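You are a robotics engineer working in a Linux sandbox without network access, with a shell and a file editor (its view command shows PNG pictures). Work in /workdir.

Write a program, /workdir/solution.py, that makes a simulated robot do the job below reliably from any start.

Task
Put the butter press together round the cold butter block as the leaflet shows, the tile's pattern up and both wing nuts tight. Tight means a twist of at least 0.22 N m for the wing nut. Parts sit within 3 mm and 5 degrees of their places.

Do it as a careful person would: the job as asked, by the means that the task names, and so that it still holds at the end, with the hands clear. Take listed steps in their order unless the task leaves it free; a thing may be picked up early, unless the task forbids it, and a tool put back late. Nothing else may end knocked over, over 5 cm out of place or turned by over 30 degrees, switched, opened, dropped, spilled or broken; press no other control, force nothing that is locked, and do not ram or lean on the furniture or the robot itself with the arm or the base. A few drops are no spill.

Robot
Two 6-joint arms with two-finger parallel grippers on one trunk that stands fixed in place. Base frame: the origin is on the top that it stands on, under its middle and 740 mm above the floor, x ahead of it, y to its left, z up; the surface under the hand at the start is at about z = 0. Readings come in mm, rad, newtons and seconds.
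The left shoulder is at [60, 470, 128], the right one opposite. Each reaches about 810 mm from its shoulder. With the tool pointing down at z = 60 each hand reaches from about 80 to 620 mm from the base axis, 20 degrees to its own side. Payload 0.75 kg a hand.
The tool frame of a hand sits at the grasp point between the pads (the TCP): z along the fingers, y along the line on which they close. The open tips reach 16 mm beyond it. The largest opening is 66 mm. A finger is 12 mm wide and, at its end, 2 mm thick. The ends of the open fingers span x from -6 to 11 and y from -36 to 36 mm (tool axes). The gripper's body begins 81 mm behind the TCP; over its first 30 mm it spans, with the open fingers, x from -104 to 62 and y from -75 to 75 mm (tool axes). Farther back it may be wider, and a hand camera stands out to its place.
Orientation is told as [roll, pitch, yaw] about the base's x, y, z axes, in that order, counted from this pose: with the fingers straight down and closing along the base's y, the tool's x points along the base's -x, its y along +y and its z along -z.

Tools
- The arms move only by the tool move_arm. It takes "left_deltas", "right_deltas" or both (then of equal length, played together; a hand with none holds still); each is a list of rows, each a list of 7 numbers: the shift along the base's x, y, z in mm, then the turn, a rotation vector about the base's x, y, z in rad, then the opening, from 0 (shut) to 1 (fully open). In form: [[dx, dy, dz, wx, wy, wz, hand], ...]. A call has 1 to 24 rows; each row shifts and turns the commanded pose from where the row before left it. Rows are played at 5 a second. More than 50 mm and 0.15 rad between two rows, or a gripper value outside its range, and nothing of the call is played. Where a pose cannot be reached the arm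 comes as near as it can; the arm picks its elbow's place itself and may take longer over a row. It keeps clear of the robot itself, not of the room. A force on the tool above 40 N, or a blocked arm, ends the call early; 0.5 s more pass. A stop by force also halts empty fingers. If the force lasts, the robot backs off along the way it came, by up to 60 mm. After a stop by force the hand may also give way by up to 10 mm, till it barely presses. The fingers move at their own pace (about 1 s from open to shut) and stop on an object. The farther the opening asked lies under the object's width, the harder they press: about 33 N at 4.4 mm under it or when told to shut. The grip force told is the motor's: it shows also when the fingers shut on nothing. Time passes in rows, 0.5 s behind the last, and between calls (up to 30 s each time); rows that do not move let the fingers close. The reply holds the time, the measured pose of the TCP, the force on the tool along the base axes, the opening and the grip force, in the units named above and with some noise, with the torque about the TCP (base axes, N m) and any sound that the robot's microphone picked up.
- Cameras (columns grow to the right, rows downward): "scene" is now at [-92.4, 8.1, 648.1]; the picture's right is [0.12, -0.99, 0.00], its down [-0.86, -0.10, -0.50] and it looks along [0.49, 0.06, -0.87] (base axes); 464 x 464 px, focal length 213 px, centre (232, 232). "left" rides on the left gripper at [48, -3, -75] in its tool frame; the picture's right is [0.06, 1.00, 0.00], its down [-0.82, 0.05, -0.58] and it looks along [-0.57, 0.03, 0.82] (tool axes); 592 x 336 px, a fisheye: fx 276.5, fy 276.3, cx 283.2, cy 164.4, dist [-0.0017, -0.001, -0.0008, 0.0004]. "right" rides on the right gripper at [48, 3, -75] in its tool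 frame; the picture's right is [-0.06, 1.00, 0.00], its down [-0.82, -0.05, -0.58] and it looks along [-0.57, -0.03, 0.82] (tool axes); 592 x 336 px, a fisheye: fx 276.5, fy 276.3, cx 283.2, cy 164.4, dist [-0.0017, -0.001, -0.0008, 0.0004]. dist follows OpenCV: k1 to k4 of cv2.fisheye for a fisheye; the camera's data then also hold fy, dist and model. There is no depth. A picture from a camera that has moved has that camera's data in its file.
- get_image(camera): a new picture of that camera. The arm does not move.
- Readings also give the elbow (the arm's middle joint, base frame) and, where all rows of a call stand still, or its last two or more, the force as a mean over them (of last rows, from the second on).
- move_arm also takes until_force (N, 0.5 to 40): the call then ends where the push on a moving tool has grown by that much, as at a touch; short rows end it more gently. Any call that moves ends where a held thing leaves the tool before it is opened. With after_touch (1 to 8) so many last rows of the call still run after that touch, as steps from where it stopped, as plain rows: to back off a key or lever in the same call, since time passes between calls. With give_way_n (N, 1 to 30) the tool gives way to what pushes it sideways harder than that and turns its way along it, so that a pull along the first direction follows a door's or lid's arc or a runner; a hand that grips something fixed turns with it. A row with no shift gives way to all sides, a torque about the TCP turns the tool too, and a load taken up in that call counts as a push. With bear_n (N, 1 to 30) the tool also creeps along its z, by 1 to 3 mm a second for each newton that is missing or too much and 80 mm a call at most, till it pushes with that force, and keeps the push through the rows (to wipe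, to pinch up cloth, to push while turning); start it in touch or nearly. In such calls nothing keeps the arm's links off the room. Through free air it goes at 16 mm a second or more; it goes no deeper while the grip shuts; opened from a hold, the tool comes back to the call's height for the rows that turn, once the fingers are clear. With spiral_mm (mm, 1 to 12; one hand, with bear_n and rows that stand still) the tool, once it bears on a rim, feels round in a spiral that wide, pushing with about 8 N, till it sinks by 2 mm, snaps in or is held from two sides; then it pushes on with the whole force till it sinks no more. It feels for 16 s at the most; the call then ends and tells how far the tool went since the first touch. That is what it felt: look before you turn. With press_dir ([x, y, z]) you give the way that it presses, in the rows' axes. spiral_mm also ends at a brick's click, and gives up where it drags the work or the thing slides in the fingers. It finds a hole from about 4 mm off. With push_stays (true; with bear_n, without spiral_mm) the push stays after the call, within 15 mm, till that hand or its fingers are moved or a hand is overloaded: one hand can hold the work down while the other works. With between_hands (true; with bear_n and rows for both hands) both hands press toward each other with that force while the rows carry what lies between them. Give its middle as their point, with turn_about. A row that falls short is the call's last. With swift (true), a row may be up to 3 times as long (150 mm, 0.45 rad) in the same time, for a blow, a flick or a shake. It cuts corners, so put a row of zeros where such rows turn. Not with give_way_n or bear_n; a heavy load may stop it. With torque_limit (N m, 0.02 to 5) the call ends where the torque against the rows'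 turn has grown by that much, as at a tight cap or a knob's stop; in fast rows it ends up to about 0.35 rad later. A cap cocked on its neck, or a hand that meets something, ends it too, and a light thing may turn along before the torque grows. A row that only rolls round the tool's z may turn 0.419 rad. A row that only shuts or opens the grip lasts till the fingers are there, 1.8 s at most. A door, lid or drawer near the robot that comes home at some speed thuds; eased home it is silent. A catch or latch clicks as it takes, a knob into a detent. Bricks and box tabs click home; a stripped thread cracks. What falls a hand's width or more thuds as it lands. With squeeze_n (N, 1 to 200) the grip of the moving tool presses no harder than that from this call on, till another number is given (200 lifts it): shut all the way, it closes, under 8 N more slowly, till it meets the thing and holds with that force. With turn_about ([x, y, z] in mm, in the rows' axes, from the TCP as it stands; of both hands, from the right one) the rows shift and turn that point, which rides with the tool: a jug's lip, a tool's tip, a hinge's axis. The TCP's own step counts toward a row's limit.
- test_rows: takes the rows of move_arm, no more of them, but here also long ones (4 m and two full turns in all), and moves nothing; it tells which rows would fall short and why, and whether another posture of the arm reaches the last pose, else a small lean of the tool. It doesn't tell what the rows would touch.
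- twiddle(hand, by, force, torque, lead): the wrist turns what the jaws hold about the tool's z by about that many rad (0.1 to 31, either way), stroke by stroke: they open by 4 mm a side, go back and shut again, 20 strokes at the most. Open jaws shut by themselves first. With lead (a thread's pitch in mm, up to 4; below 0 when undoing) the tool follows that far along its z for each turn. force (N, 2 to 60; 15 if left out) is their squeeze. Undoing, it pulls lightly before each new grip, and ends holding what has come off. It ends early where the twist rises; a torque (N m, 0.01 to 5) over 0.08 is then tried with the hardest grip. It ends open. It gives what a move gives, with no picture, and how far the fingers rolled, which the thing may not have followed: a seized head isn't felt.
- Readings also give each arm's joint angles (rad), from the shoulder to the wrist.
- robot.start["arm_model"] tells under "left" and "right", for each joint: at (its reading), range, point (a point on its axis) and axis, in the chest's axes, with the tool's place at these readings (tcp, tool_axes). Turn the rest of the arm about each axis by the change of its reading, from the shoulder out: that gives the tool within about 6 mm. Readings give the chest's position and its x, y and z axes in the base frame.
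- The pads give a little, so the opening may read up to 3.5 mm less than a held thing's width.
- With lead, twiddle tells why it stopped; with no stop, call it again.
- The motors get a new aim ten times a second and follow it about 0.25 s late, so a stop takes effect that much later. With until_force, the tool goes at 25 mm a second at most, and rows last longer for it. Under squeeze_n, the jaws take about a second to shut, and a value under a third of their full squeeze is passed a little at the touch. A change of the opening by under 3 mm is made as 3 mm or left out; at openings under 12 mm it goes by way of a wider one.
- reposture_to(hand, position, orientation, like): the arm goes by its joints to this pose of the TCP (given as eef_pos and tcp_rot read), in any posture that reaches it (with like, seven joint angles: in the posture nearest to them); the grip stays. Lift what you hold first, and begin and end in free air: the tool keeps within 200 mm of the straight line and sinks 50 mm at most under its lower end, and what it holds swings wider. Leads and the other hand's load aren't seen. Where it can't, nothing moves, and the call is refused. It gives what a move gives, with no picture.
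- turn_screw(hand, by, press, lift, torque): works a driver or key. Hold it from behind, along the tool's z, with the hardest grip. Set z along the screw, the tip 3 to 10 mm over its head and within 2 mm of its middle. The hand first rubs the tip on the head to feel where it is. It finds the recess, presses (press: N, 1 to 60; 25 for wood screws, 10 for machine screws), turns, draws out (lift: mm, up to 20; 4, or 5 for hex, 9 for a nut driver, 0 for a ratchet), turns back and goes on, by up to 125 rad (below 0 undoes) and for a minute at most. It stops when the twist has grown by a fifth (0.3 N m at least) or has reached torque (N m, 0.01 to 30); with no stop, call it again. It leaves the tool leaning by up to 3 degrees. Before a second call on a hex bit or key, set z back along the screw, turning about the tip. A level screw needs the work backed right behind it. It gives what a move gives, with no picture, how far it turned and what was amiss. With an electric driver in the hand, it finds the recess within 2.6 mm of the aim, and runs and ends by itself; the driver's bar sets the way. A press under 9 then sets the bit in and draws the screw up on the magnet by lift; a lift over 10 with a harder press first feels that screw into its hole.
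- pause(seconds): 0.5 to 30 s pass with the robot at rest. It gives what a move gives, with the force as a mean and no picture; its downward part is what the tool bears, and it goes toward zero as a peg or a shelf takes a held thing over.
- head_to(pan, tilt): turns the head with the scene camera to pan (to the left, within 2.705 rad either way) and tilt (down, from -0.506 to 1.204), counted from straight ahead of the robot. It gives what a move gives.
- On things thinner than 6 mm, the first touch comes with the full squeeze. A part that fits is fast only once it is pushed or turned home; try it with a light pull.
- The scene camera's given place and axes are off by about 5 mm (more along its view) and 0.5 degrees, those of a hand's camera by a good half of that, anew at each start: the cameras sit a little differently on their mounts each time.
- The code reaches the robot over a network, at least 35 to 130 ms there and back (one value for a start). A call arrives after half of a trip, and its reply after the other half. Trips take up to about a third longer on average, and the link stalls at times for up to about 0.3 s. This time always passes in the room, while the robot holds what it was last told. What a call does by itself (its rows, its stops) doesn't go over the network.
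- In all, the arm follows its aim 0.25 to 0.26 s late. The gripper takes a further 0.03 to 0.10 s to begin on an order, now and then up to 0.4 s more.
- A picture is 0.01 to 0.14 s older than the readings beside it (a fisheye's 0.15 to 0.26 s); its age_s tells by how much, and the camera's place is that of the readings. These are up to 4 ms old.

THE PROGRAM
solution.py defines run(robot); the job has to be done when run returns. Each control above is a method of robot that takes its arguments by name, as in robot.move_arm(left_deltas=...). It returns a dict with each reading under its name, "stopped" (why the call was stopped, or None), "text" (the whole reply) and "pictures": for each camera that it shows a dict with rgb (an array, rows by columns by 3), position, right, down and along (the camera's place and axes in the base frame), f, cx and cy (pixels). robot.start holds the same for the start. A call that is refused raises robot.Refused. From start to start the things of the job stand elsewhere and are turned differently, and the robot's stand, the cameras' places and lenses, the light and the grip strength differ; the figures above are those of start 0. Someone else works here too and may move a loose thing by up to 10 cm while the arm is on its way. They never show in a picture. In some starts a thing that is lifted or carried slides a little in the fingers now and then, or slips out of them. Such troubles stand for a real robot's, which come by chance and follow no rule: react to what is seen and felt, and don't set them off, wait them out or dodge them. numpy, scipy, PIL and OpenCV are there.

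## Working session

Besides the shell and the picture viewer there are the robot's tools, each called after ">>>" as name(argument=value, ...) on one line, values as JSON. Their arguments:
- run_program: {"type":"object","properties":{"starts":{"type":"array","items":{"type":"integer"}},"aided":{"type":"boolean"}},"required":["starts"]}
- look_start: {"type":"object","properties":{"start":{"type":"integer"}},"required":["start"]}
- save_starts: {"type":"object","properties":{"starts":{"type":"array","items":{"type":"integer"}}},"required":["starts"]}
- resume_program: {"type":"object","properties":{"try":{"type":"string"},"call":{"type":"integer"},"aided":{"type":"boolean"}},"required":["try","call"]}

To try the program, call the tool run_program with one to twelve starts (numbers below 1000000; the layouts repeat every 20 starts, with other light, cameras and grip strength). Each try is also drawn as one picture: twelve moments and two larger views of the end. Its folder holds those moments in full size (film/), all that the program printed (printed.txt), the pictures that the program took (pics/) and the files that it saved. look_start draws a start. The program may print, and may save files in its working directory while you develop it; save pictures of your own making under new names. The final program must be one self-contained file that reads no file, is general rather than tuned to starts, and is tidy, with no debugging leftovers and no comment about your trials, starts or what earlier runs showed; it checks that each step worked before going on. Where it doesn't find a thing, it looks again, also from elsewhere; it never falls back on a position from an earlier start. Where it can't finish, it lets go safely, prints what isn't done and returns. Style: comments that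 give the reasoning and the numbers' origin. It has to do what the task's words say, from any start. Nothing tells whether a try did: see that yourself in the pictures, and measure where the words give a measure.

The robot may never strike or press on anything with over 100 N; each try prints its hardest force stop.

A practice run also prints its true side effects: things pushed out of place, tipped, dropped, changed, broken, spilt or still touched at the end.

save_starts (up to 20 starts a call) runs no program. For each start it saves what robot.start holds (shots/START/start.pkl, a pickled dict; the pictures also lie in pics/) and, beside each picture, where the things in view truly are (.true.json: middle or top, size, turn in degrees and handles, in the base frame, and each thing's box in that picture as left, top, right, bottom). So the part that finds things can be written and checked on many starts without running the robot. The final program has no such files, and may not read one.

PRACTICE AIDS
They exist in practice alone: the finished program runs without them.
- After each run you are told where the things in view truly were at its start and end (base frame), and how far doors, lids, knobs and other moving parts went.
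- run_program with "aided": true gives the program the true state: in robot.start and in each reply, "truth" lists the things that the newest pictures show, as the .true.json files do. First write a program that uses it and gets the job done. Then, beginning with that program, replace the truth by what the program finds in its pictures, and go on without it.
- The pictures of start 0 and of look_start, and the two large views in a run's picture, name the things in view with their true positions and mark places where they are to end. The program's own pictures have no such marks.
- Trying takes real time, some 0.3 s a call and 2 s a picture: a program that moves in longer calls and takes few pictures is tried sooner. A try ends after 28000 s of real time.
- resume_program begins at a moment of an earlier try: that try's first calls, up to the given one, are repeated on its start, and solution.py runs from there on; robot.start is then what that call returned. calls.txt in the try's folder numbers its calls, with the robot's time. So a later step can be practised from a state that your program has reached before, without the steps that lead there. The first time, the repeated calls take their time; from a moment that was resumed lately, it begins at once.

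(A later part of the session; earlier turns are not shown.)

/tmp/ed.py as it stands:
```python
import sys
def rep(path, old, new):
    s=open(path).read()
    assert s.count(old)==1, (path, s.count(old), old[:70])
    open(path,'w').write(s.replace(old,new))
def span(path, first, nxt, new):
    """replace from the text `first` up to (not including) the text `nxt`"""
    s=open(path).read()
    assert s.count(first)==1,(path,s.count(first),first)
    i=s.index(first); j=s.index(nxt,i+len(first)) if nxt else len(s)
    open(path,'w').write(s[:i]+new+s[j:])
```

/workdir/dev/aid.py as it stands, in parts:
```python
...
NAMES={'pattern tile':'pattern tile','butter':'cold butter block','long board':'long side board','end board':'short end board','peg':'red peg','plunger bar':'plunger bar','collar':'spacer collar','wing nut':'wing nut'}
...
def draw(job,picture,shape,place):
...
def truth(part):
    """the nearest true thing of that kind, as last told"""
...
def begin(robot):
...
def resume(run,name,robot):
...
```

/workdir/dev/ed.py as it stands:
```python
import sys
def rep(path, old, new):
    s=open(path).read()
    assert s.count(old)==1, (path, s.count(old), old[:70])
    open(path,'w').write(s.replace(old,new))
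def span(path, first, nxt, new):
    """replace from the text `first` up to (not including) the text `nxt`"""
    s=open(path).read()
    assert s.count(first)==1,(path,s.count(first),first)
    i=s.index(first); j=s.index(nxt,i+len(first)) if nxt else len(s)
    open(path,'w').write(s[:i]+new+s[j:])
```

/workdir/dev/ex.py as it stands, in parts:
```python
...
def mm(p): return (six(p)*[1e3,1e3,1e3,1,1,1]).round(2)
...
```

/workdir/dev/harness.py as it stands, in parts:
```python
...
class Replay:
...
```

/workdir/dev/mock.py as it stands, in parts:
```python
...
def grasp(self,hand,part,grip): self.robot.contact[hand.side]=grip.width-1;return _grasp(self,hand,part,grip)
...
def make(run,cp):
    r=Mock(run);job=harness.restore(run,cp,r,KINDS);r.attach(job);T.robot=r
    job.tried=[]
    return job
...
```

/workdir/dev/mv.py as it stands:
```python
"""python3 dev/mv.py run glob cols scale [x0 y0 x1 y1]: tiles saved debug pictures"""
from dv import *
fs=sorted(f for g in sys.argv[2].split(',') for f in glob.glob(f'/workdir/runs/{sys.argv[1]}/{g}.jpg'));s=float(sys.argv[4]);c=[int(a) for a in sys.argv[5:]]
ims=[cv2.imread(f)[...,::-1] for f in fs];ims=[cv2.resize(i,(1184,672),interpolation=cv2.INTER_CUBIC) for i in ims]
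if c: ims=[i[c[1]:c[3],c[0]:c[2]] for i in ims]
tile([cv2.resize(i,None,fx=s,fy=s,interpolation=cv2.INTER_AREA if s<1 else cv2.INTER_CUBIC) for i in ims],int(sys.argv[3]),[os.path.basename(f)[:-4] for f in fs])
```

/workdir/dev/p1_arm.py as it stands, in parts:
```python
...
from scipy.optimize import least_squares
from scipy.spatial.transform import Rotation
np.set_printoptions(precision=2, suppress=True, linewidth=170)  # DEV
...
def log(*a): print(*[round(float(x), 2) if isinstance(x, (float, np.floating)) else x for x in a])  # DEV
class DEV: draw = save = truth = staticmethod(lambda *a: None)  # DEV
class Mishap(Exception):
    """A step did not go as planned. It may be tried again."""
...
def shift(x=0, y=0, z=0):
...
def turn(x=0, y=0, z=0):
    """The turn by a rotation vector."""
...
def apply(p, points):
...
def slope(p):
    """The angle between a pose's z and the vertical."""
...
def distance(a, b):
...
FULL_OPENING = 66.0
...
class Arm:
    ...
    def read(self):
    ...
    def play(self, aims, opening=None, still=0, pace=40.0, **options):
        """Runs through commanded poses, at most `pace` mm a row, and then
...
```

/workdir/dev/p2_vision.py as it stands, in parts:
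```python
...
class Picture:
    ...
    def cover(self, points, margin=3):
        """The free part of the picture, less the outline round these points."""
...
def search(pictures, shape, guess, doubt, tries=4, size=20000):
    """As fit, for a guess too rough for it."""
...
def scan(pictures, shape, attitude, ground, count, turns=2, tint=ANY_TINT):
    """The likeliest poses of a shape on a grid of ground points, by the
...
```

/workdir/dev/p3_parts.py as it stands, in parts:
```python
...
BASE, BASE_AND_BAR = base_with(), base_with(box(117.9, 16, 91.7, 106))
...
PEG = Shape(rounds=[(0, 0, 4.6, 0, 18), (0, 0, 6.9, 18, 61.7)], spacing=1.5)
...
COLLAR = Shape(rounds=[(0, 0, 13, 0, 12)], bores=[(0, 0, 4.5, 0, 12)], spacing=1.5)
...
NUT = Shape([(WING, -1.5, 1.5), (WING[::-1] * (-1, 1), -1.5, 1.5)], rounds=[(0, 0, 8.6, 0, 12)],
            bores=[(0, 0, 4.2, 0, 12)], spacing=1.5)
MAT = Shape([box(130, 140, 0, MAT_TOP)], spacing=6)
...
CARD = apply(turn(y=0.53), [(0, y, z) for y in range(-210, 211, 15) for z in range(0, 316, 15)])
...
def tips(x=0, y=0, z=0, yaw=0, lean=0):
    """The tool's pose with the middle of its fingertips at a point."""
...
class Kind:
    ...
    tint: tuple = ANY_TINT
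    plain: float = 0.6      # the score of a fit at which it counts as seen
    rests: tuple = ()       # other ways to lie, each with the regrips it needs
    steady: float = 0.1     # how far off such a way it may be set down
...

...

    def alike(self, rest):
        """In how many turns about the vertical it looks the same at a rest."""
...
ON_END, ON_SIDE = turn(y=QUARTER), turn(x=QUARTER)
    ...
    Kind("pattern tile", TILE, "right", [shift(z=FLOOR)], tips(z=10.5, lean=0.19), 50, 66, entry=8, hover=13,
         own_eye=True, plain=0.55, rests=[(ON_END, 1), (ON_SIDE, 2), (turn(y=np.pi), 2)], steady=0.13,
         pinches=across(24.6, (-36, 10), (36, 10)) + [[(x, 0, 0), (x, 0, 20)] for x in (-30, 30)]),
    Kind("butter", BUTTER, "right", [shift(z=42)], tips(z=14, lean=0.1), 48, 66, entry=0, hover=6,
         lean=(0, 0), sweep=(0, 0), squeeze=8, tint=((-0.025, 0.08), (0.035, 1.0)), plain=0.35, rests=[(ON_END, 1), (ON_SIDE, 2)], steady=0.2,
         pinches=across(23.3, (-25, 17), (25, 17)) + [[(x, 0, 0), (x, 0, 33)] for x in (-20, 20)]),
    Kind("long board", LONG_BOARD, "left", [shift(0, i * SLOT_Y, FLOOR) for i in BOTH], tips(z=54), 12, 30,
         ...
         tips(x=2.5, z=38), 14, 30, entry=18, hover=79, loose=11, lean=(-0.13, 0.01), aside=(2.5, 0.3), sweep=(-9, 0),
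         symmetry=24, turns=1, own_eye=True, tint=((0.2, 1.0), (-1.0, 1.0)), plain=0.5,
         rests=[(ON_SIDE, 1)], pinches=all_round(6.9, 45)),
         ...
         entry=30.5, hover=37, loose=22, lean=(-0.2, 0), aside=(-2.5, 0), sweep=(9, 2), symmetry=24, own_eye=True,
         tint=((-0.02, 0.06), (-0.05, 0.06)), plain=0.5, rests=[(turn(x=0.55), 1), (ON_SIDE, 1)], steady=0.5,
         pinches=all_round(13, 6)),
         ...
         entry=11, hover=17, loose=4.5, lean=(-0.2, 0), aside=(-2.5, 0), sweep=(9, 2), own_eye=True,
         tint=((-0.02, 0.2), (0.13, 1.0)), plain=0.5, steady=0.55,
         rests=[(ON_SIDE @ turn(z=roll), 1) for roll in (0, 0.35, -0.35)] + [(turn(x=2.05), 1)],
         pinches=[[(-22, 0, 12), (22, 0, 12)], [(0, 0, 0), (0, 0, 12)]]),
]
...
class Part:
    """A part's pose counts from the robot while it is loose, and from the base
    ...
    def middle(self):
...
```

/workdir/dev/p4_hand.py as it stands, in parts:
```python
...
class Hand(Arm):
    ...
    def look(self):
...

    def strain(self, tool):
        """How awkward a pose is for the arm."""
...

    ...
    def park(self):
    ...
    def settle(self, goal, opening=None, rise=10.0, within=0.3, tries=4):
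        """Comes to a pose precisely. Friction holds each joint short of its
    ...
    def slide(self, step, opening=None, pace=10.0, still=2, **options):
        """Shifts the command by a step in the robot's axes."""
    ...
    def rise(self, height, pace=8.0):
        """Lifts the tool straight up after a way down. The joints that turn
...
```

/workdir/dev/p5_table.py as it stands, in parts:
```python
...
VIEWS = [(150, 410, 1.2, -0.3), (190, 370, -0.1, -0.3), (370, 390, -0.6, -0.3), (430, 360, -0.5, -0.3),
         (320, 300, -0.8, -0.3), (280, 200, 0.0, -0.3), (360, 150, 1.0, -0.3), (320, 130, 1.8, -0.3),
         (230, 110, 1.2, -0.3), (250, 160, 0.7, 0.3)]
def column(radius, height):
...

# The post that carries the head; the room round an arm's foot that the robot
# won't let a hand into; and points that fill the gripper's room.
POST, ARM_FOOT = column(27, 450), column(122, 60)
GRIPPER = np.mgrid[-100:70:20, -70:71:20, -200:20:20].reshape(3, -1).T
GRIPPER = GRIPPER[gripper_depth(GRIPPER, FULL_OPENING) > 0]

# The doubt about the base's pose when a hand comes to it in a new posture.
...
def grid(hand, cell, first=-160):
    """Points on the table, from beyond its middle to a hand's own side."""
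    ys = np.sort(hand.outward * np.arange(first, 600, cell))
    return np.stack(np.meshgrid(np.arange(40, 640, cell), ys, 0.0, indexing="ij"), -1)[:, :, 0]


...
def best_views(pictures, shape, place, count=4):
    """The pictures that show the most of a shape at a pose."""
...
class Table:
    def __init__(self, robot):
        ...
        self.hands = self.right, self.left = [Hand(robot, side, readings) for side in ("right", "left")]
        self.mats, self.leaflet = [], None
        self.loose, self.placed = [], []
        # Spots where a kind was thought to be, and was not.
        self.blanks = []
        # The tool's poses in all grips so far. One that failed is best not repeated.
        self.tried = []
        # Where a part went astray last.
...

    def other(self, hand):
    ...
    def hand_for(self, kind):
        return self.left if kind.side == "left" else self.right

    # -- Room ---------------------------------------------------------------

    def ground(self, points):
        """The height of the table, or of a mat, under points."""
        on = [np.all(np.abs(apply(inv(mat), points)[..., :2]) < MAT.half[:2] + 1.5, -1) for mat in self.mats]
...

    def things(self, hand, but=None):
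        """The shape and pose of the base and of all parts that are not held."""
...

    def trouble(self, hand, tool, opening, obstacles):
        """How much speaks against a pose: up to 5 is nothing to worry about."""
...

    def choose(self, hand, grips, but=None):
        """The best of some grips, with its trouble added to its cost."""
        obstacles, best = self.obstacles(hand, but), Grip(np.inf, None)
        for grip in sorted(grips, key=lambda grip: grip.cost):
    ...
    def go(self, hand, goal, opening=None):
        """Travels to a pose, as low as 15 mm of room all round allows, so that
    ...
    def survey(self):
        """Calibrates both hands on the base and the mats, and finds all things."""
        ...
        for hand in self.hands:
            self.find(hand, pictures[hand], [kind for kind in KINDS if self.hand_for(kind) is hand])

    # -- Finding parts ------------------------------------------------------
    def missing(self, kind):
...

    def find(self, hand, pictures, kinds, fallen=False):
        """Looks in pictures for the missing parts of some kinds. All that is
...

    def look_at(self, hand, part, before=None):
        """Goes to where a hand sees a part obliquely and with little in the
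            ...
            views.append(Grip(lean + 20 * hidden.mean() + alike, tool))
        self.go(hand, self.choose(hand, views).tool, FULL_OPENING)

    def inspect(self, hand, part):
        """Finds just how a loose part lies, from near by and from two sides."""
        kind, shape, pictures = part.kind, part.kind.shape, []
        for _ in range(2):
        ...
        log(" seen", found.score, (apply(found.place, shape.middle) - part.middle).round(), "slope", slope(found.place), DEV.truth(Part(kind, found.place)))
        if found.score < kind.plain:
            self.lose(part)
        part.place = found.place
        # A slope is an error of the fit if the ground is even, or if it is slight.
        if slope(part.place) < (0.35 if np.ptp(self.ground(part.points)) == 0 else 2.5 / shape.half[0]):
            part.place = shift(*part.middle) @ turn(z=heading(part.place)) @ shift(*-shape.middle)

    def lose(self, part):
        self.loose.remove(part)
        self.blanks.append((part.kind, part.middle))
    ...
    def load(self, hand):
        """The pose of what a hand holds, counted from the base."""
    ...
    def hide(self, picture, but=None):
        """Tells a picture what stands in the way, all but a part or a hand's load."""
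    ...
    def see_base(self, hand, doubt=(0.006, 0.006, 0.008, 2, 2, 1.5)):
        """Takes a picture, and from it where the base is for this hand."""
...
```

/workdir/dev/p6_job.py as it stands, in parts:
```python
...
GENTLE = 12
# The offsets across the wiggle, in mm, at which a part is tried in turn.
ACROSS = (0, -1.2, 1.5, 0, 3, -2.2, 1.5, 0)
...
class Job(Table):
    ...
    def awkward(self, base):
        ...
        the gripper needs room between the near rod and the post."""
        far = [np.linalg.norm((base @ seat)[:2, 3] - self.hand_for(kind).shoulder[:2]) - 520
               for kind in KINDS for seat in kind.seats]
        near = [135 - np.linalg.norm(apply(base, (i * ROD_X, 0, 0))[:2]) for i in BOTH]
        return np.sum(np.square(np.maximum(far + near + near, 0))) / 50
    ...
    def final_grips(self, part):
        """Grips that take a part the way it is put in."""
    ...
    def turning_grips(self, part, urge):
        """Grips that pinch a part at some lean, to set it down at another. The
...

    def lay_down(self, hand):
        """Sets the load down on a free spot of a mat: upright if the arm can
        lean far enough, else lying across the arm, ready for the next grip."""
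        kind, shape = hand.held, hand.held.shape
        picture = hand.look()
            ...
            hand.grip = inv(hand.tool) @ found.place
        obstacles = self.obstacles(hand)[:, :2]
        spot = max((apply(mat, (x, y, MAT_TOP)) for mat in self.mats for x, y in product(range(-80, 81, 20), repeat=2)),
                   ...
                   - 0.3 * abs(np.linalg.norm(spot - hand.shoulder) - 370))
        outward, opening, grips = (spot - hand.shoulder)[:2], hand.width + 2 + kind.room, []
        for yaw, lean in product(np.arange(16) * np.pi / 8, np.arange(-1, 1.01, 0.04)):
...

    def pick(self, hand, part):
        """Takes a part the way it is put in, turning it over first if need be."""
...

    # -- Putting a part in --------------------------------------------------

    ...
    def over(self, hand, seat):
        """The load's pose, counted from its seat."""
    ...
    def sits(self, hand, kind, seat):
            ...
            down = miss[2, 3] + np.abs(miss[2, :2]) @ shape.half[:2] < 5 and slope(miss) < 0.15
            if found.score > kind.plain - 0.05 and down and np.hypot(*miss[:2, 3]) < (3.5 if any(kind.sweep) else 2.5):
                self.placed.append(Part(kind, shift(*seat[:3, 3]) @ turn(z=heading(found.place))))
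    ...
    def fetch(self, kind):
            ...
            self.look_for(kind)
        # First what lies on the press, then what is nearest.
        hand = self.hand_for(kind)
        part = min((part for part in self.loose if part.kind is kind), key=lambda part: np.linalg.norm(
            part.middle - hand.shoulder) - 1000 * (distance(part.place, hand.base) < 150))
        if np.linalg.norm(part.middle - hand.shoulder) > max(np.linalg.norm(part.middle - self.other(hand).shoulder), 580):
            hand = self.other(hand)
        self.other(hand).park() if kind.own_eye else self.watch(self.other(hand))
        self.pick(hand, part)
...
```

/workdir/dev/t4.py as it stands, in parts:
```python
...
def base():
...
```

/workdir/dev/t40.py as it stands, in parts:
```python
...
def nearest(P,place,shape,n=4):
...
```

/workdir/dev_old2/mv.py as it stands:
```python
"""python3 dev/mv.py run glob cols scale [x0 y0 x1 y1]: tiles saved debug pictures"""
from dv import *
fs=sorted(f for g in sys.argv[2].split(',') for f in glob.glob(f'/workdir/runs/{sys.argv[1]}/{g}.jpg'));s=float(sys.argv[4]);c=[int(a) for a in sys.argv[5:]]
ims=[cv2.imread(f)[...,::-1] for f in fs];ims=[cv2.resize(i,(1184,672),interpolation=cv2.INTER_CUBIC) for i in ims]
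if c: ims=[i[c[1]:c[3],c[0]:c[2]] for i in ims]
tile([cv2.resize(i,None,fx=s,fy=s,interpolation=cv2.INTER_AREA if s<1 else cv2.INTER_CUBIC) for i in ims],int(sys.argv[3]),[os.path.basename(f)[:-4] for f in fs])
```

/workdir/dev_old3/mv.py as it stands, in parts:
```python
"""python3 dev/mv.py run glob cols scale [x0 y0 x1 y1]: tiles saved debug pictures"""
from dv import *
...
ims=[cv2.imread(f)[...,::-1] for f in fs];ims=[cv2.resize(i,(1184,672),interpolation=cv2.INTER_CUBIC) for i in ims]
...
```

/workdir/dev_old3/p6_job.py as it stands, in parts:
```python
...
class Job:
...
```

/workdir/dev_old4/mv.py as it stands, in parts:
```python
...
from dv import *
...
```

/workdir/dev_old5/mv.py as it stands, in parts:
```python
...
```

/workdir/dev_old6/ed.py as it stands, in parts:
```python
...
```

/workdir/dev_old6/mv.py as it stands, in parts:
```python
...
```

```bash
cd /workdir/dev && cat > e60.py <<'E'
from ed import *
P3,P5,P6='p3_parts.py','p5_table.py','p6_job.py'
rep(P3,"[[(-22, 0, 12), (22, 0, 12)], [(0, 0, 0), (0, 0, 12)]]","[[(-22, 0, 14), (22, 0, 14)], [(0, 0, 0), (0, 0, 12)]]")
rep(P3,"""    plain: float = 0.6      # the score of a fit at which it counts as seen
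""","""    plain: float = 0.5      # the score of a fit at which it counts as seen
    seated: float = 0.55    # the same in its seat, whose own edges add to it
""")
rep(P3,"own_eye=True, plain=0.55, rests","own_eye=True, seated=0.5, rests")
rep(P3,"""tint=((-0.025, 0.08), (0.035, 1.0)), plain=0.35, rests=[(ON_END, 1), (ON_SIDE, 2)], steady=0.2,
""","""tint=((-0.025, 0.08), (0.035, 1.0)), plain=0.35, seated=0.35,
         rests=[(ON_END, 1), (ON_SIDE, 2)], steady=0.2,
""")
rep(P3,"(-1.0, 1.0)), plain=0.5,","(-1.0, 1.0)), seated=0.45,")
rep(P3,"(-0.05, 0.06)), plain=0.5,","(-0.05, 0.06)), seated=0.42,")
rep(P3,"(0.13, 1.0)), plain=0.5,","(0.13, 1.0)), seated=0.45,")
s=open(P6).read().replace("found.score > kind.plain - 0.05","found.score > kind.seated");open(P6,'w').write(s)

rep(P5,"""# The post that carries the head; the room round an arm's foot that the robot
# won't let a hand into; and points that fill the gripper's room.
POST, ARM_FOOT = column(27, 450), column(122, 60)
""","""# The post that carries the head; the room round an arm's foot that the robot
# won't let a hand into; the pegs' holder round each of its holes; and points
# that fill the gripper's room.
FOOT_RADIUS = 122
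POST, ARM_FOOT, HOLDER = column(27, 450), column(FOOT_RADIUS, 60), column(16, 15) + (0, 0, 11)
""")
rep(P5,"np.arange(first, 600, cell)","np.arange(first, 630, cell)")
rep(P5,"""        self.mats, self.leaflet = [], None
""","""        self.mats, self.leaflet, self.holes = [], None, []
""")
rep(P5,"""        # The tool's poses in all grips so far. One that failed is best not repeated.
""","""        # The tool's poses in all grips and near looks so far. If one of them
        # has to be done again, it is best done from elsewhere.
""")
span(P5,"    def things(self","    def trouble(",'''    def things(self, hand, *but):
        """The shape and pose of the base and of all parts that are not held."""
        return ([(BASE, hand.base)] + [(part.kind.shape, hand.base @ part.place) for part in self.placed if part not in but]
                + [(part.kind.shape, part.place) for part in self.loose if part not in but])

    def obstacles(self, hand, *but):
        """Points of all that a hand must keep clear of."""
        return np.vstack([apply(place, shape.points[::2]) for shape, place in self.things(hand, *but)]
                         + [HOLDER + hole for hole in self.holes]
                         + [apply(self.leaflet, CARD), POST, ARM_FOOT + hand.shoulder * (1, 1, 0),
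                            apply(self.other(hand).tool, GRIPPER)])

''')
rep(P5,"def choose(self, hand, grips, but=None):","def choose(self, hand, grips, *but):")
rep(P5,"self.obstacles(hand, but), Grip","self.obstacles(hand, *but), Grip")
rep(P5,"""            self.find(hand, pictures[hand], [kind for kind in KINDS if self.hand_for(kind) is hand])
""","""            self.find_parts(hand, pictures[hand])
        self.holes = [part.middle * (1, 1, 0) for part in self.loose if part.kind.shape is PEG]
""")
span(P5,"    def find(self","    def look_at(",'''    def suspects(self, hand, pictures, kind, rests):
        """What looks like a part of a kind in some pictures, as (score, part).
        All that is known is blanked out of them first."""
        shape, ground, found = kind.shape, grid(hand, 2), []
        ground[..., 2] = self.ground(ground)
        known = [apply(place, other.points[other.points[:, 2] < 70]) for other, place in self.things(hand)]
        for picture, points in product(pictures, [apply(self.leaflet, CARD), *known]):
            picture.free = picture.cover(points)
        for rest in rests:
            for _, place in scan(pictures, shape, rest, ground, self.missing(kind) + 3, min(kind.alike(rest), 2), kind.tint):
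                # A mat's edge tilts a part that lies across it.
                tilt = min(6 / shape.half[0], 0.12)
                seen = search(best_views(pictures, shape, place), shape, place, [tilt, tilt, 0.06, 2, 2, 2], 2, 3000)
                part = Part(kind, seen.place)
                if hand.gap(part.middle) > FOOT_RADIUS:
                    found.append((seen.score * min(seen.share / 0.6, 1), part))
        # From so far off, a part shows less plainly than from near by.
        return [(score, part) for score, part in found if score > kind.plain - 0.15]

    def find_parts(self, hand, pictures):
        """Notes the parts that are laid out on a hand's side, the largest first."""
        for kind in sorted(KINDS, key=lambda kind: -kind.shape.half.max()):
            if self.hand_for(kind) is hand:
                rests = [rest for rest, _ in kind.rests][:None if kind.shape in (COLLAR, NUT) else 1]
                for score, part in sorted(self.suspects(hand, pictures, kind, rests), key=lambda pair: -pair[0]):
                    if self.missing(kind) and all(np.linalg.norm(part.middle - other.middle) > 22 for other in self.loose):
                        log(" found", kind.name, score, part.middle.round(), slope(part.place), DEV.truth(part))
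                        self.loose.append(part)

    def look_for(self, kind):
        """Looks round till a part of a kind is found and borne out from near
        by. What is nearest to where it went astray comes first."""
        near = self.astray

        def promise(pair):
            score, part = pair
            blanks = sum(other is kind and np.linalg.norm(spot - part.middle) < 20 for other, spot in self.blanks)
            return score - 0.25 * blanks - min(np.linalg.norm(part.middle - near), 400) / 1500

        for hand in sorted(self.hands, key=lambda hand: hand.gap(near)) * 2:
            self.other(hand).park()
            pictures = []
            for view in sorted(VIEWS, key=lambda view: np.hypot(view[0] - near[0], view[1] * hand.outward - near[1])):
                self.view(hand, *view, vary=1)
                pictures.append(hand.look())
                if len(pictures) in (5, len(VIEWS)):
                    suspects = [pair for pair in self.suspects(hand, pictures, kind, [rest for rest, _ in kind.rests])
                                if self.hand_to_fetch(pair[1], hand) is hand]
                    for _ in range(min(len(suspects), 2)):
                        score, part = max(suspects, key=promise)
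                        log(" suspect", kind.name, score, promise((score, part)), part.middle.round(), slope(part.place), DEV.truth(part))
                        self.blanks.append((kind, part.middle))
                        if self.inspect(hand, part):
                            return self.loose.append(part)
        raise Mishap(f"a {kind.name} is nowhere to be seen")

''')
rep(P5,"""        self.go(hand, self.choose(hand, views).tool, FULL_OPENING)

    def inspect(self, hand, part):
        \"\"\"Finds just how a loose part lies, from near by and from two sides.\"\"\"
""","""        self.tried.append(self.choose(hand, views).tool)
        self.go(hand, self.tried[-1], FULL_OPENING)

    def inspect(self, hand, part):
        \"\"\"Finds just how a loose part lies, from near by and from two sides.
        Tells whether it is there.\"\"\"
""")
rep(P5,"""        if found.score < kind.plain:
            self.lose(part)
        part.place = found.place
""","""        if found.score < kind.plain:
            return False
        part.place = found.place
""")
rep(P5,"""@ shift(*-shape.middle)

    def lose(""","""@ shift(*-shape.middle)
        return True

    def lose(""")
rep(P5,"""        return self.left if kind.side == "left" else self.right
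""","""        return self.left if kind.side == "left" else self.right

    def hand_to_fetch(self, part, hand):
        \"\"\"A hand, unless it can hardly reach a part and the other is nearer.\"\"\"
        return hand if hand.gap(part.middle) < max(self.other(hand).gap(part.middle), 570) else self.other(hand)
""")
rep('p4_hand.py',"""    def strain(self, tool):""","""    def gap(self, point):
        \"\"\"How far a point is from the shoulder, seen from above.\"\"\"
        return np.linalg.norm(point[:2] - self.shoulder[:2])

    def strain(self, tool):""")

rep(P6,"""        far = [np.linalg.norm((base @ seat)[:2, 3] - self.hand_for(kind).shoulder[:2]) - 520
               for kind in KINDS for seat in kind.seats]
""","""        far = [self.hand_for(kind).gap((base @ seat)[:, 3]) - 520 for kind in KINDS for seat in kind.seats]
""")
span(P6,"        # First what lies on the press","        self.other(hand).park() if kind.own_eye",'''        # First what lies on the press, then what is nearest.
        hand = self.hand_for(kind)
        part = min((part for part in self.loose if part.kind is kind),
                   key=lambda part: hand.gap(part.middle) - 1000 * (distance(part.place, hand.base) < 150))
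        hand = self.hand_to_fetch(part, hand)
''')
rep(P6,'''    def lay_down(self, hand):
        """Sets the load down on a free spot of a mat: upright if the arm can
        lean far enough, else lying across the arm, ready for the next grip."""
''','''    def free_spot(self, hand):
        """A spot with room for the load and the fingers, on even ground and
        within easy reach. Pale parts show best on a mat."""
        radius = np.linalg.norm(hand.held.shape.half)
        spots = grid(hand, 15).reshape(-1, 3)
        spots[:, 2] = self.ground(spots)
        room = KDTree(self.obstacles(hand)[:, :2]).query(spots[:, :2])[0] - radius
        to_edge = KDTree(np.vstack([apply(mat, MAT.points)[:, :2] for mat in self.mats])).query(spots[:, :2])[0]
        off = np.abs(np.linalg.norm((spots - hand.shoulder)[:, :2], axis=1) - 350)
        cost = (4 * np.maximum(30 - room, 0) - np.minimum(room, 100) / 2 + 3 * np.maximum(radius + 10 - to_edge, 0)
                + (off / 25) ** 2 + 40 * (spots[:, 2] == 0) + 1000 * (to_edge > 130))
        return spots[cost.argmin()]

    def lay_down(self, hand):
        """Sets the load down on a free spot: upright if the arm can lean far
        enough, else lying across the arm, ready for the next grip."""
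''')
span(P6,"        obstacles = self.obstacles(hand)[:, :2]","        outward, opening, grips","        spot = self.free_spot(hand)\n")
rep('p1_arm.py',"from scipy.spatial.transform","from scipy.spatial import KDTree\nfrom scipy.spatial.transform")
span(P6,"    def pick(self","    # -- Putting a part in",'''    def best_grip(self, hand, part, urge, *gone):
        """The best grip on a part, were some others gone, and whether it is
        the one for putting it in."""
        final = self.choose(hand, self.final_grips(part), part, *gone)
        turning = self.choose(hand, self.turning_grips(part, urge) if final.cost > 10 else [], part, *gone)
        log(" grips", final.cost, turning.cost, turning.width, turning.low, *[other.kind.name for other in gone])
        return (final, True) if final.cost < turning.cost + 10 else (turning, False)

    def pick(self, hand, part, may_make_room=True):
        """Takes a part the way it is put in. If need be, it first moves a
        neighbour out of the way, or turns the part over."""
        for urge in range(1, 7):
            if not self.inspect(hand, part):
                self.lose(part)
            grip, is_final = self.best_grip(hand, part, urge)
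            if grip.cost > CRAMPED + 10 * urge and may_make_room:
                costs = {other: self.best_grip(hand, part, urge, other)[0].cost for other in self.loose
                         if other is not part and np.linalg.norm(other.middle - part.middle) < 160}
                if min(costs.values(), default=np.inf) < grip.cost - 20:
                    self.pick(hand, min(costs, key=costs.get), False)
                    self.lay_down(hand)
                    continue
            if grip.cost > HOPELESS:
                break
            self.grasp(hand, part, grip)
            if is_final:
                return
            part = self.lay_down(hand)
        raise Mishap(f"there is no grip on the {part.kind.name}")

''')
rep(P6,"""# The offsets across the wiggle""","""# The costs of a grip at which the fingers come within about 2 mm of something
# else, and at which the room that they need is 12 mm short.
CRAMPED, HOPELESS = 30, 160
# The offsets across the wiggle""")
E
python3 e60.py && sed -i 's/job.tried=\[\]/job.tried=[];job.holes=[p.middle*(1,1,0) for p in job.loose if p.kind.shape is PEG]/' mock.py && timeout 500 python3 mock.py 040_start73 survey | grep -vE "^ (held|hover|press|->|sits|near|shut|seen|stroke)|^  " | cut -c1-120 | tail -50
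```

```text
== long board [  0. -34.] call 104 t 181.8
 grips 0.23 inf 0 False
== long board [ 0. 34.] call 138 t 237.5
 grips 0.3 inf 0 False
== end board [-56.   0.] call 168 t 286.3
 grips 0.42 inf 0 False
== end board [56.  0.] call 207 t 354.8
 grips 0.25 inf 0 False
== peg [-28. -48.] call 245 t 416.6
 grips 0.2 inf 0 False
== peg [ 28. -48.] call 282 t 484.3
 grips 0.11 inf 0 False
== peg [-28.  48.] call 311 t 535.2
 grips 0.09 inf 0 False
== peg [28. 48.] call 346 t 593.5
 grips 0.0 inf 0 False
== plunger bar [0. 0.] call 376 t 645.9
 grips 0.63 inf 0 False
== collar [-100.    0.] call 422 t 724.2
 grips 0.0 inf 0 False
== collar [100.   0.] call 460 t 793.2
 grips 0.11 inf 0 False
== wing nut [-100.    0.] call 496 t 853.8
 grips inf 3.2 44.0 False
 in hand 0.9 [0. 0. 0. 0. 0. 0.]
 lay 2.33 [ 355. -290.    8.] slope 0.0 lean 0.84
 grips 0.09 inf 0 False
== wing nut [100.   0.] call 542 t 937.4
 grips inf 4.69 44.0 False
 in hand 0.9 [0. 0. 0. 0. 0. 0.]
 lay 3.72 [ 370. -305.    8.] slope 0.4 lean -0.76
 grips 7.32 inf 0 False
== screw 117.8 call 589 t 1026.1
== screw None call 675 t 1160.9
 gave 0.37
== screw None call 689 t 1180.7
 gave 0.48
== screw None call 704 t 1206.6
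 gave 0.63
== screw None call 718 t 1228.0
 gave 0.16
== screw None call 732 t 1247.8
 gave 0.63
== screw None call 746 t 1268.8
 gave 0.49
== screw None call 761 t 1293.9
 gave 0.66
== screw None call 775 t 1315.1
 gave 0.14
done 1335.1000000001268 789
```

```bash
cd /workdir/dev && python3 - <<'E'
from ed import *
rep('p5_table.py',"min(np.linalg.norm(part.middle - near), 400) / 1500","min(np.hypot(*(part.middle - near)[:2]), 400) / 1500")
E
cat > t62.py <<'E'
from aid import *
import io,contextlib
run=sys.argv[1]
r=harness.Replay(run);job=begin(r);DEV.draw=staticmethod(lambda *a:None)
b=io.StringIO()
with contextlib.redirect_stdout(b): job.survey()
tr=r.truths;bad=[]
for p in job.loose:
    d=min(np.linalg.norm(t['centre']-p.middle) for t in tr if t['name']==NAMES[p.kind.name])
    if d>12: bad.append((p.kind.name,round(d)))
print(run,len(job.loose),bad)
E
nproc; ls -d ../runs/039_* ../runs/040_* | xargs -n1 basename | xargs -P4 -n1 python3 t62.py
```

```text
2
039_start64 15 []
039_start61 15 []
039_start63 15 []
039_start65 15 []
039_start66 15 []
039_start67 15 []
039_start68 15 []
039_start69 15 []
039_start70 14 []
039_start71 15 []
040_start62 15 []
040_start65 15 []
040_start73 15 []
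040_start72 15 []
040_start74 15 []
040_start75 15 [('long board', 13), ('long board', 13), ('end board', 13), ('end board', 15), ('peg', 15), ('peg', 16), ('peg', 16), ('peg', 17)]
040_start78 15 []
040_start79 15 []
040_start80 15 []
040_start81 15 []
040_start82 15 []
040_start83 15 []Traceback (most recent call last):
  File "/workdir/dev/t62.py", line 6, in <module>
    with contextlib.redirect_stdout(b): job.survey()
                                        ~~~~~~~~~~^^
  File "/workdir/dev/p5_table.py", line 174, in survey
    self.view(hand, *view, vary)
    ~~~~~~~~~^^^^^^^^^^^^^^^^^^^
  File "/workdir/dev/p5_table.py", line 136, in view
    hand.travel(shift(x, y * hand.outward, z) @ pointing_down(-yaw * hand.outward, lean), FULL_OPENING)
    ~~~~~~~~~~~^^^^^^^^^^^^^^^^^^^^^^^^^^^^^^^^^^^^^^^^^^^^^^^^^^^^^^^^^^^^^^^^^^^^^^^^^^^^^^^^^^^^^^^^
  File "/workdir/dev/p4_hand.py", line 118, in travel
    self.play(sum(self.route(goal, height), []), opening, still=2)
    ~~~~~~~~~^^^^^^^^^^^^^^^^^^^^^^^^^^^^^^^^^^^^^^^^^^^^^^^^^^^^^
  File "/workdir/dev/p4_hand.py", line 93, in play
    return super().play(aims, *arguments, **options)
           ~~~~~~~~~~~~^^^^^^^^^^^^^^^^^^^^^^^^^^^^^
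  File "/workdir/dev/p1_arm.py", line 217, in play
    return self.send(steps + [np.zeros(6)] * still, opening, **options)
           ~~~~~~~~~^^^^^^^^^^^^^^^^^^^^^^^^^^^^^^^^^^^^^^^^^^^^^^^^^^^
  File "/workdir/dev/p1_arm.py", line 191, in send
    self.readings.update(self.robot.move_arm(**{self.side + "_deltas": rows}, **options))
                         ~~~~~~~~~~~~~~~~~~~^^^^^^^^^^^^^^^^^^^^^^^^^^^^^^^^^^^^^^^^^^^^
  File "/workdir/dev/harness.py", line 37, in call
    if s.n>=len(s.log) or s.n>s.upto or s.log[s.n][0]!=name: raise End(f'{s.n} {name}')
                                                             ^^^^^^^^^^^^^^^^^^^^^^^^^^
harness.End: 3 move_arm
Traceback (most recent call last):
  File "/workdir/dev/t62.py", line 6, in <module>
    with contextlib.redirect_stdout(b): job.survey()
                                        ~~~~~~~~~~^^
  File "/workdir/dev/p5_table.py", line 175, in survey
    pictures[hand].append(hand.snap())
                          ~~~~~~~~~^^
  File "/workdir/dev/aid.py", line 21, in snap
    p=_snap(self);p.n=self.robot.n;return p
  File "/workdir/dev/p4_hand.py", line 30, in snap
    picture = Picture(self.robot.get_image(camera=self.side)["pictures"][self.side], self.tool @ self.mount)
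                      ~~~~~~~~~~~~~~~~~~~~~~~~~~~~~~~~~~~~~~~~~~~~~~~~~~^^^^^^^^^^^
KeyError: 'left'
```

```bash
cd /workdir && for d in runs/039_* runs/040_start{62,65,72,73,74,75}; do echo "${d#runs/}: $(grep -h '^TRUE' $d/out.txt | grep -oE '(tile|bloc|bar|nut|coll)\([^)]*\)' | tr '\n' ' ')"; done; grep -h -A14 "== butter" runs/040_start7[245]/out.txt | grep -E "hover|->|sits" | cut -c1-120
```

```text
039_start100: 
039_start61: tile(-1,-1,32,t0) bloc(-0,-1,59,t0) coll(100,1,111,t1) coll(-100,-0,113,t1) bar(-1,-1,91,t1) nut(100,1,129,t0) nut(-100,-0,132,t0) coll(92,5,154,t11) bar(-1,1,145,t4) 
039_start62: 
039_start63: tile(0,0,32,t0) bloc(-1,-0,59,t0) coll(-99,1,113,t1) coll(101,-1,111,t1) bar(0,0,91,t1) nut(-100,1,131,t0) nut(101,-1,129,t1) bar(3,2,138,t3) 
039_start64: tile(0,-0,32,t0) bloc(1,-1,59,t0) coll(-100,-1,112,t0) coll(100,-0,112,t0) bar(1,1,91,t0) nut(-100,-1,131,t0) nut(100,-0,131,t0) bar(-1,-4,144,t4) 
039_start65: 
039_start66: tile(0,0,32,t0) bloc(-1,-2,59,t0) coll(100,-1,111,t0) coll(-101,1,111,t0) bar(-1,1,90,t0) nut(100,-1,130,t0) nut(-100,-0,130,t0) coll(-97,-1,151,t11) bar(2,-0,145,t3) 
039_start67: tile(0,0,32,t0) bloc(0,-1,59,t0) coll(-99,-1,112,t0) coll(101,1,111,t0) bar(1,-1,91,t0) nut(101,1,130,t0) nut(-100,-1,130,t0) bar(-1,8,135,t3) 
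039_start68: tile(0,0,32,t0) bloc(-3,0,59,t0) coll(100,1,110,t1) bar(1,0,91,t1) nut(100,1,129,t0) nut(-100,-1,132,t0) coll(-100,0,114,t1) coll(-96,7,154,t12) bar(-2,10,139,t3) 
039_start69: tile(0,0,32,t0) bloc(4,-5,59,t0) bloc(72,33,22,t7) 
039_start70: tile(1,0,32,t0) bloc(-2,-1,59,t0) coll(-98,1,114,t1) coll(100,-0,110,t1) bar(1,1,91,t1) nut(-99,0,132,t0) nut(100,-0,129,t0) coll(-96,-4,145,t11) bar(0,0,141,t3) 
039_start71: tile(-0,1,32,t0) bloc(0,-1,59,t0) coll(-100,0,111,t0) coll(99,-0,112,t0) bar(-1,1,91,t0) nut(99,-0,131,t0) nut(-101,1,129,t0) bar(-1,-17,143,t4) 
040_start62: tile(0,0,32,t0) bloc(-1,-0,59,t0) coll(-100,1,111,t0) coll(100,-1,111,t0) bar(1,1,90,t0) nut(100,-1,130,t0) nut(-100,1,130,t0) coll(-92,-3,143,t11) coll(107,-1,145,t12) bar(2,-1,144,t3) 
040_start65: tile(0,-0,32,t0) bloc(0,-0,59,t0) coll(99,0,111,t0) coll(-100,-0,111,t0) bar(-1,1,90,t0) nut(100,0,130,t0) nut(-100,-0,130,t0) coll(105,-2,147,t12) bar(3,-3,143,t3) 
040_start72: tile(0,0,32,t0) bloc(-0,-2,59,t0) coll(-100,-1,111,t0) coll(99,-1,111,t0) bar(0,0,90,t0) nut(-101,-0,130,t0) nut(100,-1,130,t0) coll(100,-1,149,t12) bar(2,-5,134,t3) 
040_start73: tile(1,0,32,t0) bloc(-2,0,59,t0) coll(100,-1,112,t0) bar(-0,1,91,t0) coll(98,-1,149,t12) bar(0,-1,141,t3) 
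040_start74: tile(-0,1,32,t0) bloc(-1,1,59,t0) coll(-100,-1,111,t0) coll(99,1,111,t0) bar(-0,1,90,t0) nut(99,1,130,t0) nut(-100,0,130,t0) coll(-89,-7,146,t11) coll(101,-1,149,t12) bar(0,-4,144,t3) 
040_start75: tile(-1,-1,32,t0) bloc(-1,2,59,t0) coll(100,-1,111,t0) coll(-100,1,112,t0) bar(1,-2,90,t0) nut(-101,0,130,t0) nut(100,-2,130,t0) coll(92,-0,147,t11) coll(-96,3,147,t13) bar(-5,2,137,t2) 
 hover 0 [ 3.8 -2.1  0.2 -0.   1.3  6.6]
 -> [ 5.8 -2.   0.6 -0.3  2.   1.1]
 hover -1.2 [ 4.3 -3.4 -3.5 -0.5  2.9  6.7]
 hover 0 [ 2.  -2.6  2.   0.5 -0.3  6.7]
 -> [ 4.  -2.4  2.4  0.4 -0.   1.3]
 sits 0.78 0.89 [19.8 14.9  6.4  0.3 -0.8  0.1] T[-2,-1,-1|z59 y167 t0]
 hover 0 [-5.4  4.   0.6  0.1 -0.   5.9]
 -> [-7.4  3.7  1.5  0.5  0.   1.4]
 sits 0.85 0.76 [-27.4  -8.4   5.1   1.    0.6  -0.4] T[5,-4,1|z59 y-21 t0]
```

```bash
cd /workdir/dev && cat > bt.py <<'E'
"""the butter's true place in the base, step by step"""
from aid import *
import glob
for d in sorted(d for g in sys.argv[1:] for d in glob.glob('/workdir/runs/'+g)):
    run=d.split('/')[-1]
    try: cp=dict(l.split() for l in open(d+'/cp.txt'))
    except OSError: continue
    if '6' not in cp: continue
    L=harness.load(run);rel={}
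    for i,(n,kw,o) in enumerate(L):
        if n=='get_image' and o.get('truth'):
            b=[t for t in o['truth'] if 'press base' in t['name']];u=[t for t in o['truth'] if 'block' in t['name']]
            if b and u:
                y=np.radians((b[0]['yaw']+90)%180-90);c=apply(inv(shift(*b[0]['centre'][:2])@turn(z=y)),u[0]['centre'])
                rel[i]=(c[0],c[1],(u[0]['yaw']-b[0]['yaw']+90)%180-90)
    out=[]
    for k in ('2','3','4','5','6','10','11'):
        if k in cp:
            v=[rel[i] for i in rel if int(cp[k])-1<=i<=int(cp[k])]
            if v: out.append('%s(%.1f,%.1f,%.0f)'%(k,*np.mean(v,0)))
    v=[rel[i] for i in rel if i>int(cp.get('11',1e9))]
    print(run[4:],*out,'end(%.1f,%.1f,%.1f)'%tuple(np.mean(v,0)) if v else '')
E
python3 bt.py '039_*' '040_start[67][2-5]'
```

```text
start61 2(-0.1,-1.4,0) 3(-0.1,-1.4,0) 4(-0.1,-1.4,0) 5(-0.1,-1.4,0) 6(-0.1,-1.4,0) 10(-0.1,-1.4,0) 11(-0.1,-1.4,0) end(0.2,-1.8,0.5)
start63 2(-1.7,-1.4,0) 3(-1.7,-1.4,0) 4(-1.7,-1.4,0) 5(-1.2,0.8,0) 6(-1.2,0.8,0) 10(-1.2,0.8,0) 11(-1.0,-0.2,1) end(-0.9,-0.4,0.8)
start64 2(-2.0,-0.3,0) 3(-1.3,1.8,0) 4(-2.1,0.6,0) 5(-2.0,-0.3,0) 6(-2.0,-0.3,0) 10(-2.0,-0.3,0) 11(-2.0,-0.3,0) end(-1.6,0.3,0.0)
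start66 2(-0.3,1.0,0) 3(-0.6,1.9,-1) 4(0.0,0.0,0) 5(0.4,2.2,0) 6(0.4,2.2,0) 10(0.4,2.2,0) 11(0.4,2.2,0) end(0.4,2.4,0.0)
start67 2(-0.7,-1.2,0) 3(0.0,0.0,0) 4(-0.2,-3.2,0) 5(-0.4,-2.2,-1) 6(-0.7,-1.2,0) 10(0.3,-1.0,0) 11(-0.7,-1.2,0) end(-0.5,-1.4,0.1)
start68 2(1.0,0.2,-1) 3(0.5,2.2,1) 4(1.2,-0.7,0) 5(1.2,-0.7,0) 6(-4.1,0.1,0) 10(-2.9,-0.7,0) 11(-2.9,-0.7,0) end(-3.0,-0.0,-0.1)
start69 2(-1.0,-0.3,0) 3(-0.6,1.9,-1) 4(-0.6,-1.3,0) 5(-1.3,0.6,0) 6(-0.3,1.0,0) 
start70 2(0.0,0.0,0) 3(-0.5,1.9,0) 4(-0.5,1.9,0) 5(4.9,1.2,0) 6(2.7,1.7,0) 10(1.7,1.5,0) 11(2.7,1.7,0) end(2.4,1.6,0.0)
start71 2(-0.4,-2.2,-1) 3(-0.4,-2.2,-1) 4(-0.4,-2.2,-1) 5(-0.3,1.0,0) 6(-0.3,1.0,0) 10(-0.3,1.0,0) 11(-0.3,1.0,0) end(-0.4,1.7,0.0)
start62 2(1.0,0.2,0) 3(1.0,0.2,1) 4(1.2,-0.7,1) 5(1.2,-0.7,1) 6(1.2,-0.7,1) 10(1.2,-0.7,1) 11(1.2,-0.7,1) end(0.6,-0.6,0.7)
start65 2(-0.3,1.0,-1) 3(0.4,2.2,-1) 4(0.3,-1.0,-1) 5(0.0,0.0,0) 6(0.0,0.0,0) 10(0.0,0.0,0) 11(0.3,-1.0,0) end(-0.2,-1.0,0.0)
start72 2(-0.6,-2.2,0) 3(-0.4,2.0,0) 4(-1.4,1.7,0) 5(-1.4,1.7,0) 6(-1.4,1.7,0) 10(-0.4,2.0,0) 11(-1.4,1.7,0) end(-0.4,1.2,0.3)
start73 2(-1.7,-1.5,0) 3(-1.7,-1.5,0) 4(-1.7,-1.5,0) 5(5.3,-0.6,0) 6(3.4,-1.2,0) 10(2.2,-0.4,1) 11(2.2,-0.4,1) end(2.2,-0.5,0.1)
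start74 2(0.0,0.0,0) 3(-0.2,1.0,0) 4(0.0,0.0,0) 5(0.0,0.0,0) 6(0.0,0.0,0) 10(0.0,0.0,0) 11(0.0,0.0,0) end(0.3,-0.1,0.0)
start75 2(-0.9,-0.3,-1) 3(-0.6,-1.3,0) 4(-1.5,-1.6,0) 5(-1.0,2.8,-1) 6(-0.7,1.9,-1) 10(-0.7,1.9,-1) 11(-0.7,1.9,-1) end(-0.7,1.9,-0.4)
```

```bash
cd /workdir
cat > solution.py <<'E'
import sys; sys.path.insert(0,'/workdir/dev')
from aid import *
def rel(r):
    tr=r.last['truth'];b=[t for t in tr if 'press base' in t['name']][0];u=[t for t in tr if 'block' in t['name']][0]
    y=np.radians((b['yaw']+90)%180-90);return apply(inv(shift(*b['centre'][:2])@turn(z=y)),u['centre']),(u['yaw']-b['yaw']+90)%180-90
def main(robot):
    job=resume('040_start73','6',robot);job.holes=[]
    hand=job.right;job.left.park()
    butter=job.placed[1]
    def see():
        job.go(hand,hand.base@tips(z=130,x=-10,lean=0.0),50);hand.slide((0,0,0))
        p=job.hide(job.see_base(hand,ROUGHLY),butter)
        f=search([p],BUTTER,hand.base@butter.place,[0.003,0.003,0.02,2.5,2.5,0.3]);DEV.draw(job,p,BUTTER,f.place)
        log('butter',f.score,f.share,mm(inv(hand.base)@f.place),'true',rel(robot))
    see()
    for force,step,w in ((2,(-8,0),20),(2,(0,6),20),(4,(-8,0),20),(4,(0,-6),20),(4,(8,0),0),(6,(-8,0),20)):
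        hand.settle(hand.base@tips(z=82),w,within=1,tries=2)
        o=dict(bear_n=force,press_dir=[0,0,-1])
        hand.play([],still=6,**o);a=inv(hand.base)@hand.tool;log(' on',a[:3,3],hand.force)
        hand.aim=hand.read()
        for i in range(4):
            hand.play([shift(*hand.base[:3,:2]@step/4)@hand.aim],pace=1,still=1,**o);log('  ',(inv(hand.base)@hand.tool)[:3,3]-a[:3,3],hand.force)
        hand.aim=hand.read();hand.rise(25,pace=4)
        log(force,step,w);see()
def run(robot): harness.go(robot,main)
E
```

```text
(no output)
```

>>> resume_program(try="040_start73", call=367, aided=true)

```text
start 73: the program ran to its end; ended at 795 s after 74 calls; force stops 0; side effects: none; picture: runs/041_start73/film.png
truly, at the start (base frame, mm): butter press base middle [365.0, -72.0, 68.0], turned -133.0 degrees; pattern tile middle [249.0, -485.0, 18.0], turned -21.0 degrees; cold butter block middle [116.0, -309.0, 17.0], turned 150.0 degrees; long side board middle [240.0, 289.0, 40.0], turned -96.0 degrees; short end board middle [367.0, 308.0, 36.0], turned -96.0 degrees; spacer collar middle [444.0, -456.0, 14.0], turned 37.0 degrees; long side board middle [298.0, 283.0, 40.0], turned -96.0 degrees; short end board middle [366.0, 181.0, 36.0], turned -96.0 degrees; spacer collar middle [499.0, -438.0, 11.0], turned 64.0 degrees; red peg middle [446.0, 332.0, 39.0], turned 84.0 degrees; red peg middle [442.0, 296.0, 39.0], turned 84.0 degrees; red peg middle [439.0, 260.0, 39.0], turned 84.0 degrees; red peg middle [435.0, 224.0, 39.0], turned 84.0 degrees; plunger bar middle [339.0, -383.0, 23.0], turned -79.0 degrees; wing nut middle [498.0, -347.0, 9.0], turned -84.0 degrees; wing nut middle [428.0, -377.0, 17.0], turned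 33.0 degrees
truly, at the end (base frame, mm): butter press base middle [235.0, 23.0, 68.0], turned 165.0 degrees; pattern tile middle [234.0, 23.0, 32.0], turned -15.0 degrees; cold butter block middle [229.0, 20.0, 59.0], turned -15.0 degrees; long side board middle [226.0, -10.0, 54.0], turned -15.0 degrees; short end board middle [180.0, 37.0, 58.0], turned -105.0 degrees; long side board middle [243.0, 56.0, 54.0], turned -15.0 degrees; short end board middle [289.0, 8.0, 58.0], turned -105.0 degrees; spacer collar middle [499.0, -438.0, 11.0], turned 64.0 degrees; red peg middle [446.0, 332.0, 39.0], turned 84.0 degrees; red peg middle [442.0, 296.0, 39.0], turned 84.0 degrees; red peg middle [439.0, 260.0, 39.0], turned 84.0 degrees; red peg middle [435.0, 224.0, 39.0], turned 84.0 degrees; plunger bar middle [339.0, -383.0, 23.0], turned -79.0 degrees; wing nut middle [498.0, -347.0, 9.0], turned -84.0 degrees; wing nut middle [426.0, -379.0, 17.0], turned 32.0 degrees; green parts board middle [337.0, 249.0, 12.0], turned -96.0 degrees
149s real, cpu 3, mem 178 0 troubles | butter 0.91 0.74 [-0.2  1.  -0.7 -3.9 -3.7 41.6] true (array([-5.02, -4.45, 59.  ]), 0.0)
```

```bash
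cd /workdir && cat runs/041_start73/out.txt | cut -c1-150; ls runs/041_start73/*.jpg | head -3; python3 dev/mv.py 041_start73 'm_*' 3 0.4
```

```text
butter 0.81 1.0 [-1.1  3.4 -5.5  3.2 -0.3 42.1] true (array([ 3.42, -1.16, 59.  ]), 0.0)
 on [ 3.75  0.17 91.26] [1.9 1.6 5.3]
   [-0.1  -0.02  0.2 ] [1.  0.2 2.3]
   [-0.46 -0.22 -0.1 ] [2.  2.2 6.6]
   [-0.57 -0.56  0.21] [ 1.2 -0.9  5.4]
   [-1.57 -0.28  0.33] [2.2 0.8 5.4]
2 (-8, 0) 20
butter 0.82 0.74 [ 0.1  3.1 -2.9 -4.1 -1.8 41.6] true (array([-0.45, -2.19, 59.  ]), 0.0)
 on [ 3.49  1.35 92.31] [0.3 0.6 3.9]
   [-0.11 -0.34 -0.7 ] [-2.1 -5.8  2. ]
   [-0.16  0.57 -1.31] [-2.4 -8.1  4.9]
   [-0.28  1.36 -1.11] [-2.1 -8.8  3.6]
   [ 0.01  3.29 -1.22] [-2.5 -8.7  4.2]
2 (0, 6) 20
butter 0.79 1.0 [ 0.1  5.1 -2.7 -1.6  0.4 42.1] true (array([-0.97, -0.26, 59.  ]), 0.0)
 on [ 4.56  2.21 90.61] [ 1.5  3.1 10. ]
   [-0.04 -0.23  0.39] [1.6 0.9 4.6]
   [-0.23 -0.26  0.81] [0.9 0.8 4.1]
   [-0.52 -0.32  0.34] [2.2 2.9 6.1]
   [-0.79 -0.49  0.24] [3.1 3.6 7.3]
4 (-8, 0) 20
butter 0.96 0.6 [ 0.3  1.2  1.5 -4.7 -1.5 42.1] true (array([-3.86, -1.04, 59.  ]), 0.0)
 on [ 4.8   1.45 90.94] [ 0.7 -0.1  7.8]
   [ 0.02 -0.09  0.  ] [2.1 4.8 8.5]
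   [ 0.   -0.39  0.23] [4.6 7.7 4.9]
   [-0.27 -2.34  0.1 ] [4.4 9.2 6.7]
   [-0.39 -3.4   0.1 ] [4.7 9.4 7.1]
4 (0, -6) 20
butter 0.95 0.82 [-0.1 -0.9 -0.7 -4.2 -3.7 41.9] true (array([-4.76, -5.42, 59.  ]), 0.0)
 on [ 5.2   1.05 90.88] [1.4 2.6 8.4]
   [-0.03  0.1  -0.  ] [-0.6 -0.5  6. ]
   [-0.03  0.1   0.2 ] [-1.9 -3.2  5.5]
   [ 0.  -0.   0.3] [-2.7 -4.1  5.2]
   [0.07 0.11 0.28] [-3.3 -6.7  5. ]
4 (8, 0) 0
butter 0.95 0.78 [-0.5 -0.2 -1.8 -3.8 -3.6 41.9] true (array([-4.05, -4.19, 59.  ]), 0.0)
 on [ 3.98  2.11 90.38] [ 1.8  3.1 10.7]
   [-0.07 -0.12  0.3 ] [2.2 0.9 8.1]
   [-0.16 -0.14  0.5 ] [ 1.2 -0.3  7.9]
   [-0.45 -0.22  0.3 ] [2.3 1.1 5.7]
   [-0.75 -0.28  0.42] [4.  2.8 8.1]
6 (-8, 0) 20
butter 0.91 0.74 [-0.2  1.  -0.7 -3.9 -3.7 41.6] true (array([-5.02, -4.45, 59.  ]), 0.0)
runs/041_start73/m_0005.jpg
runs/041_start73/m_0015.jpg
runs/041_start73/m_0027.jpg
```

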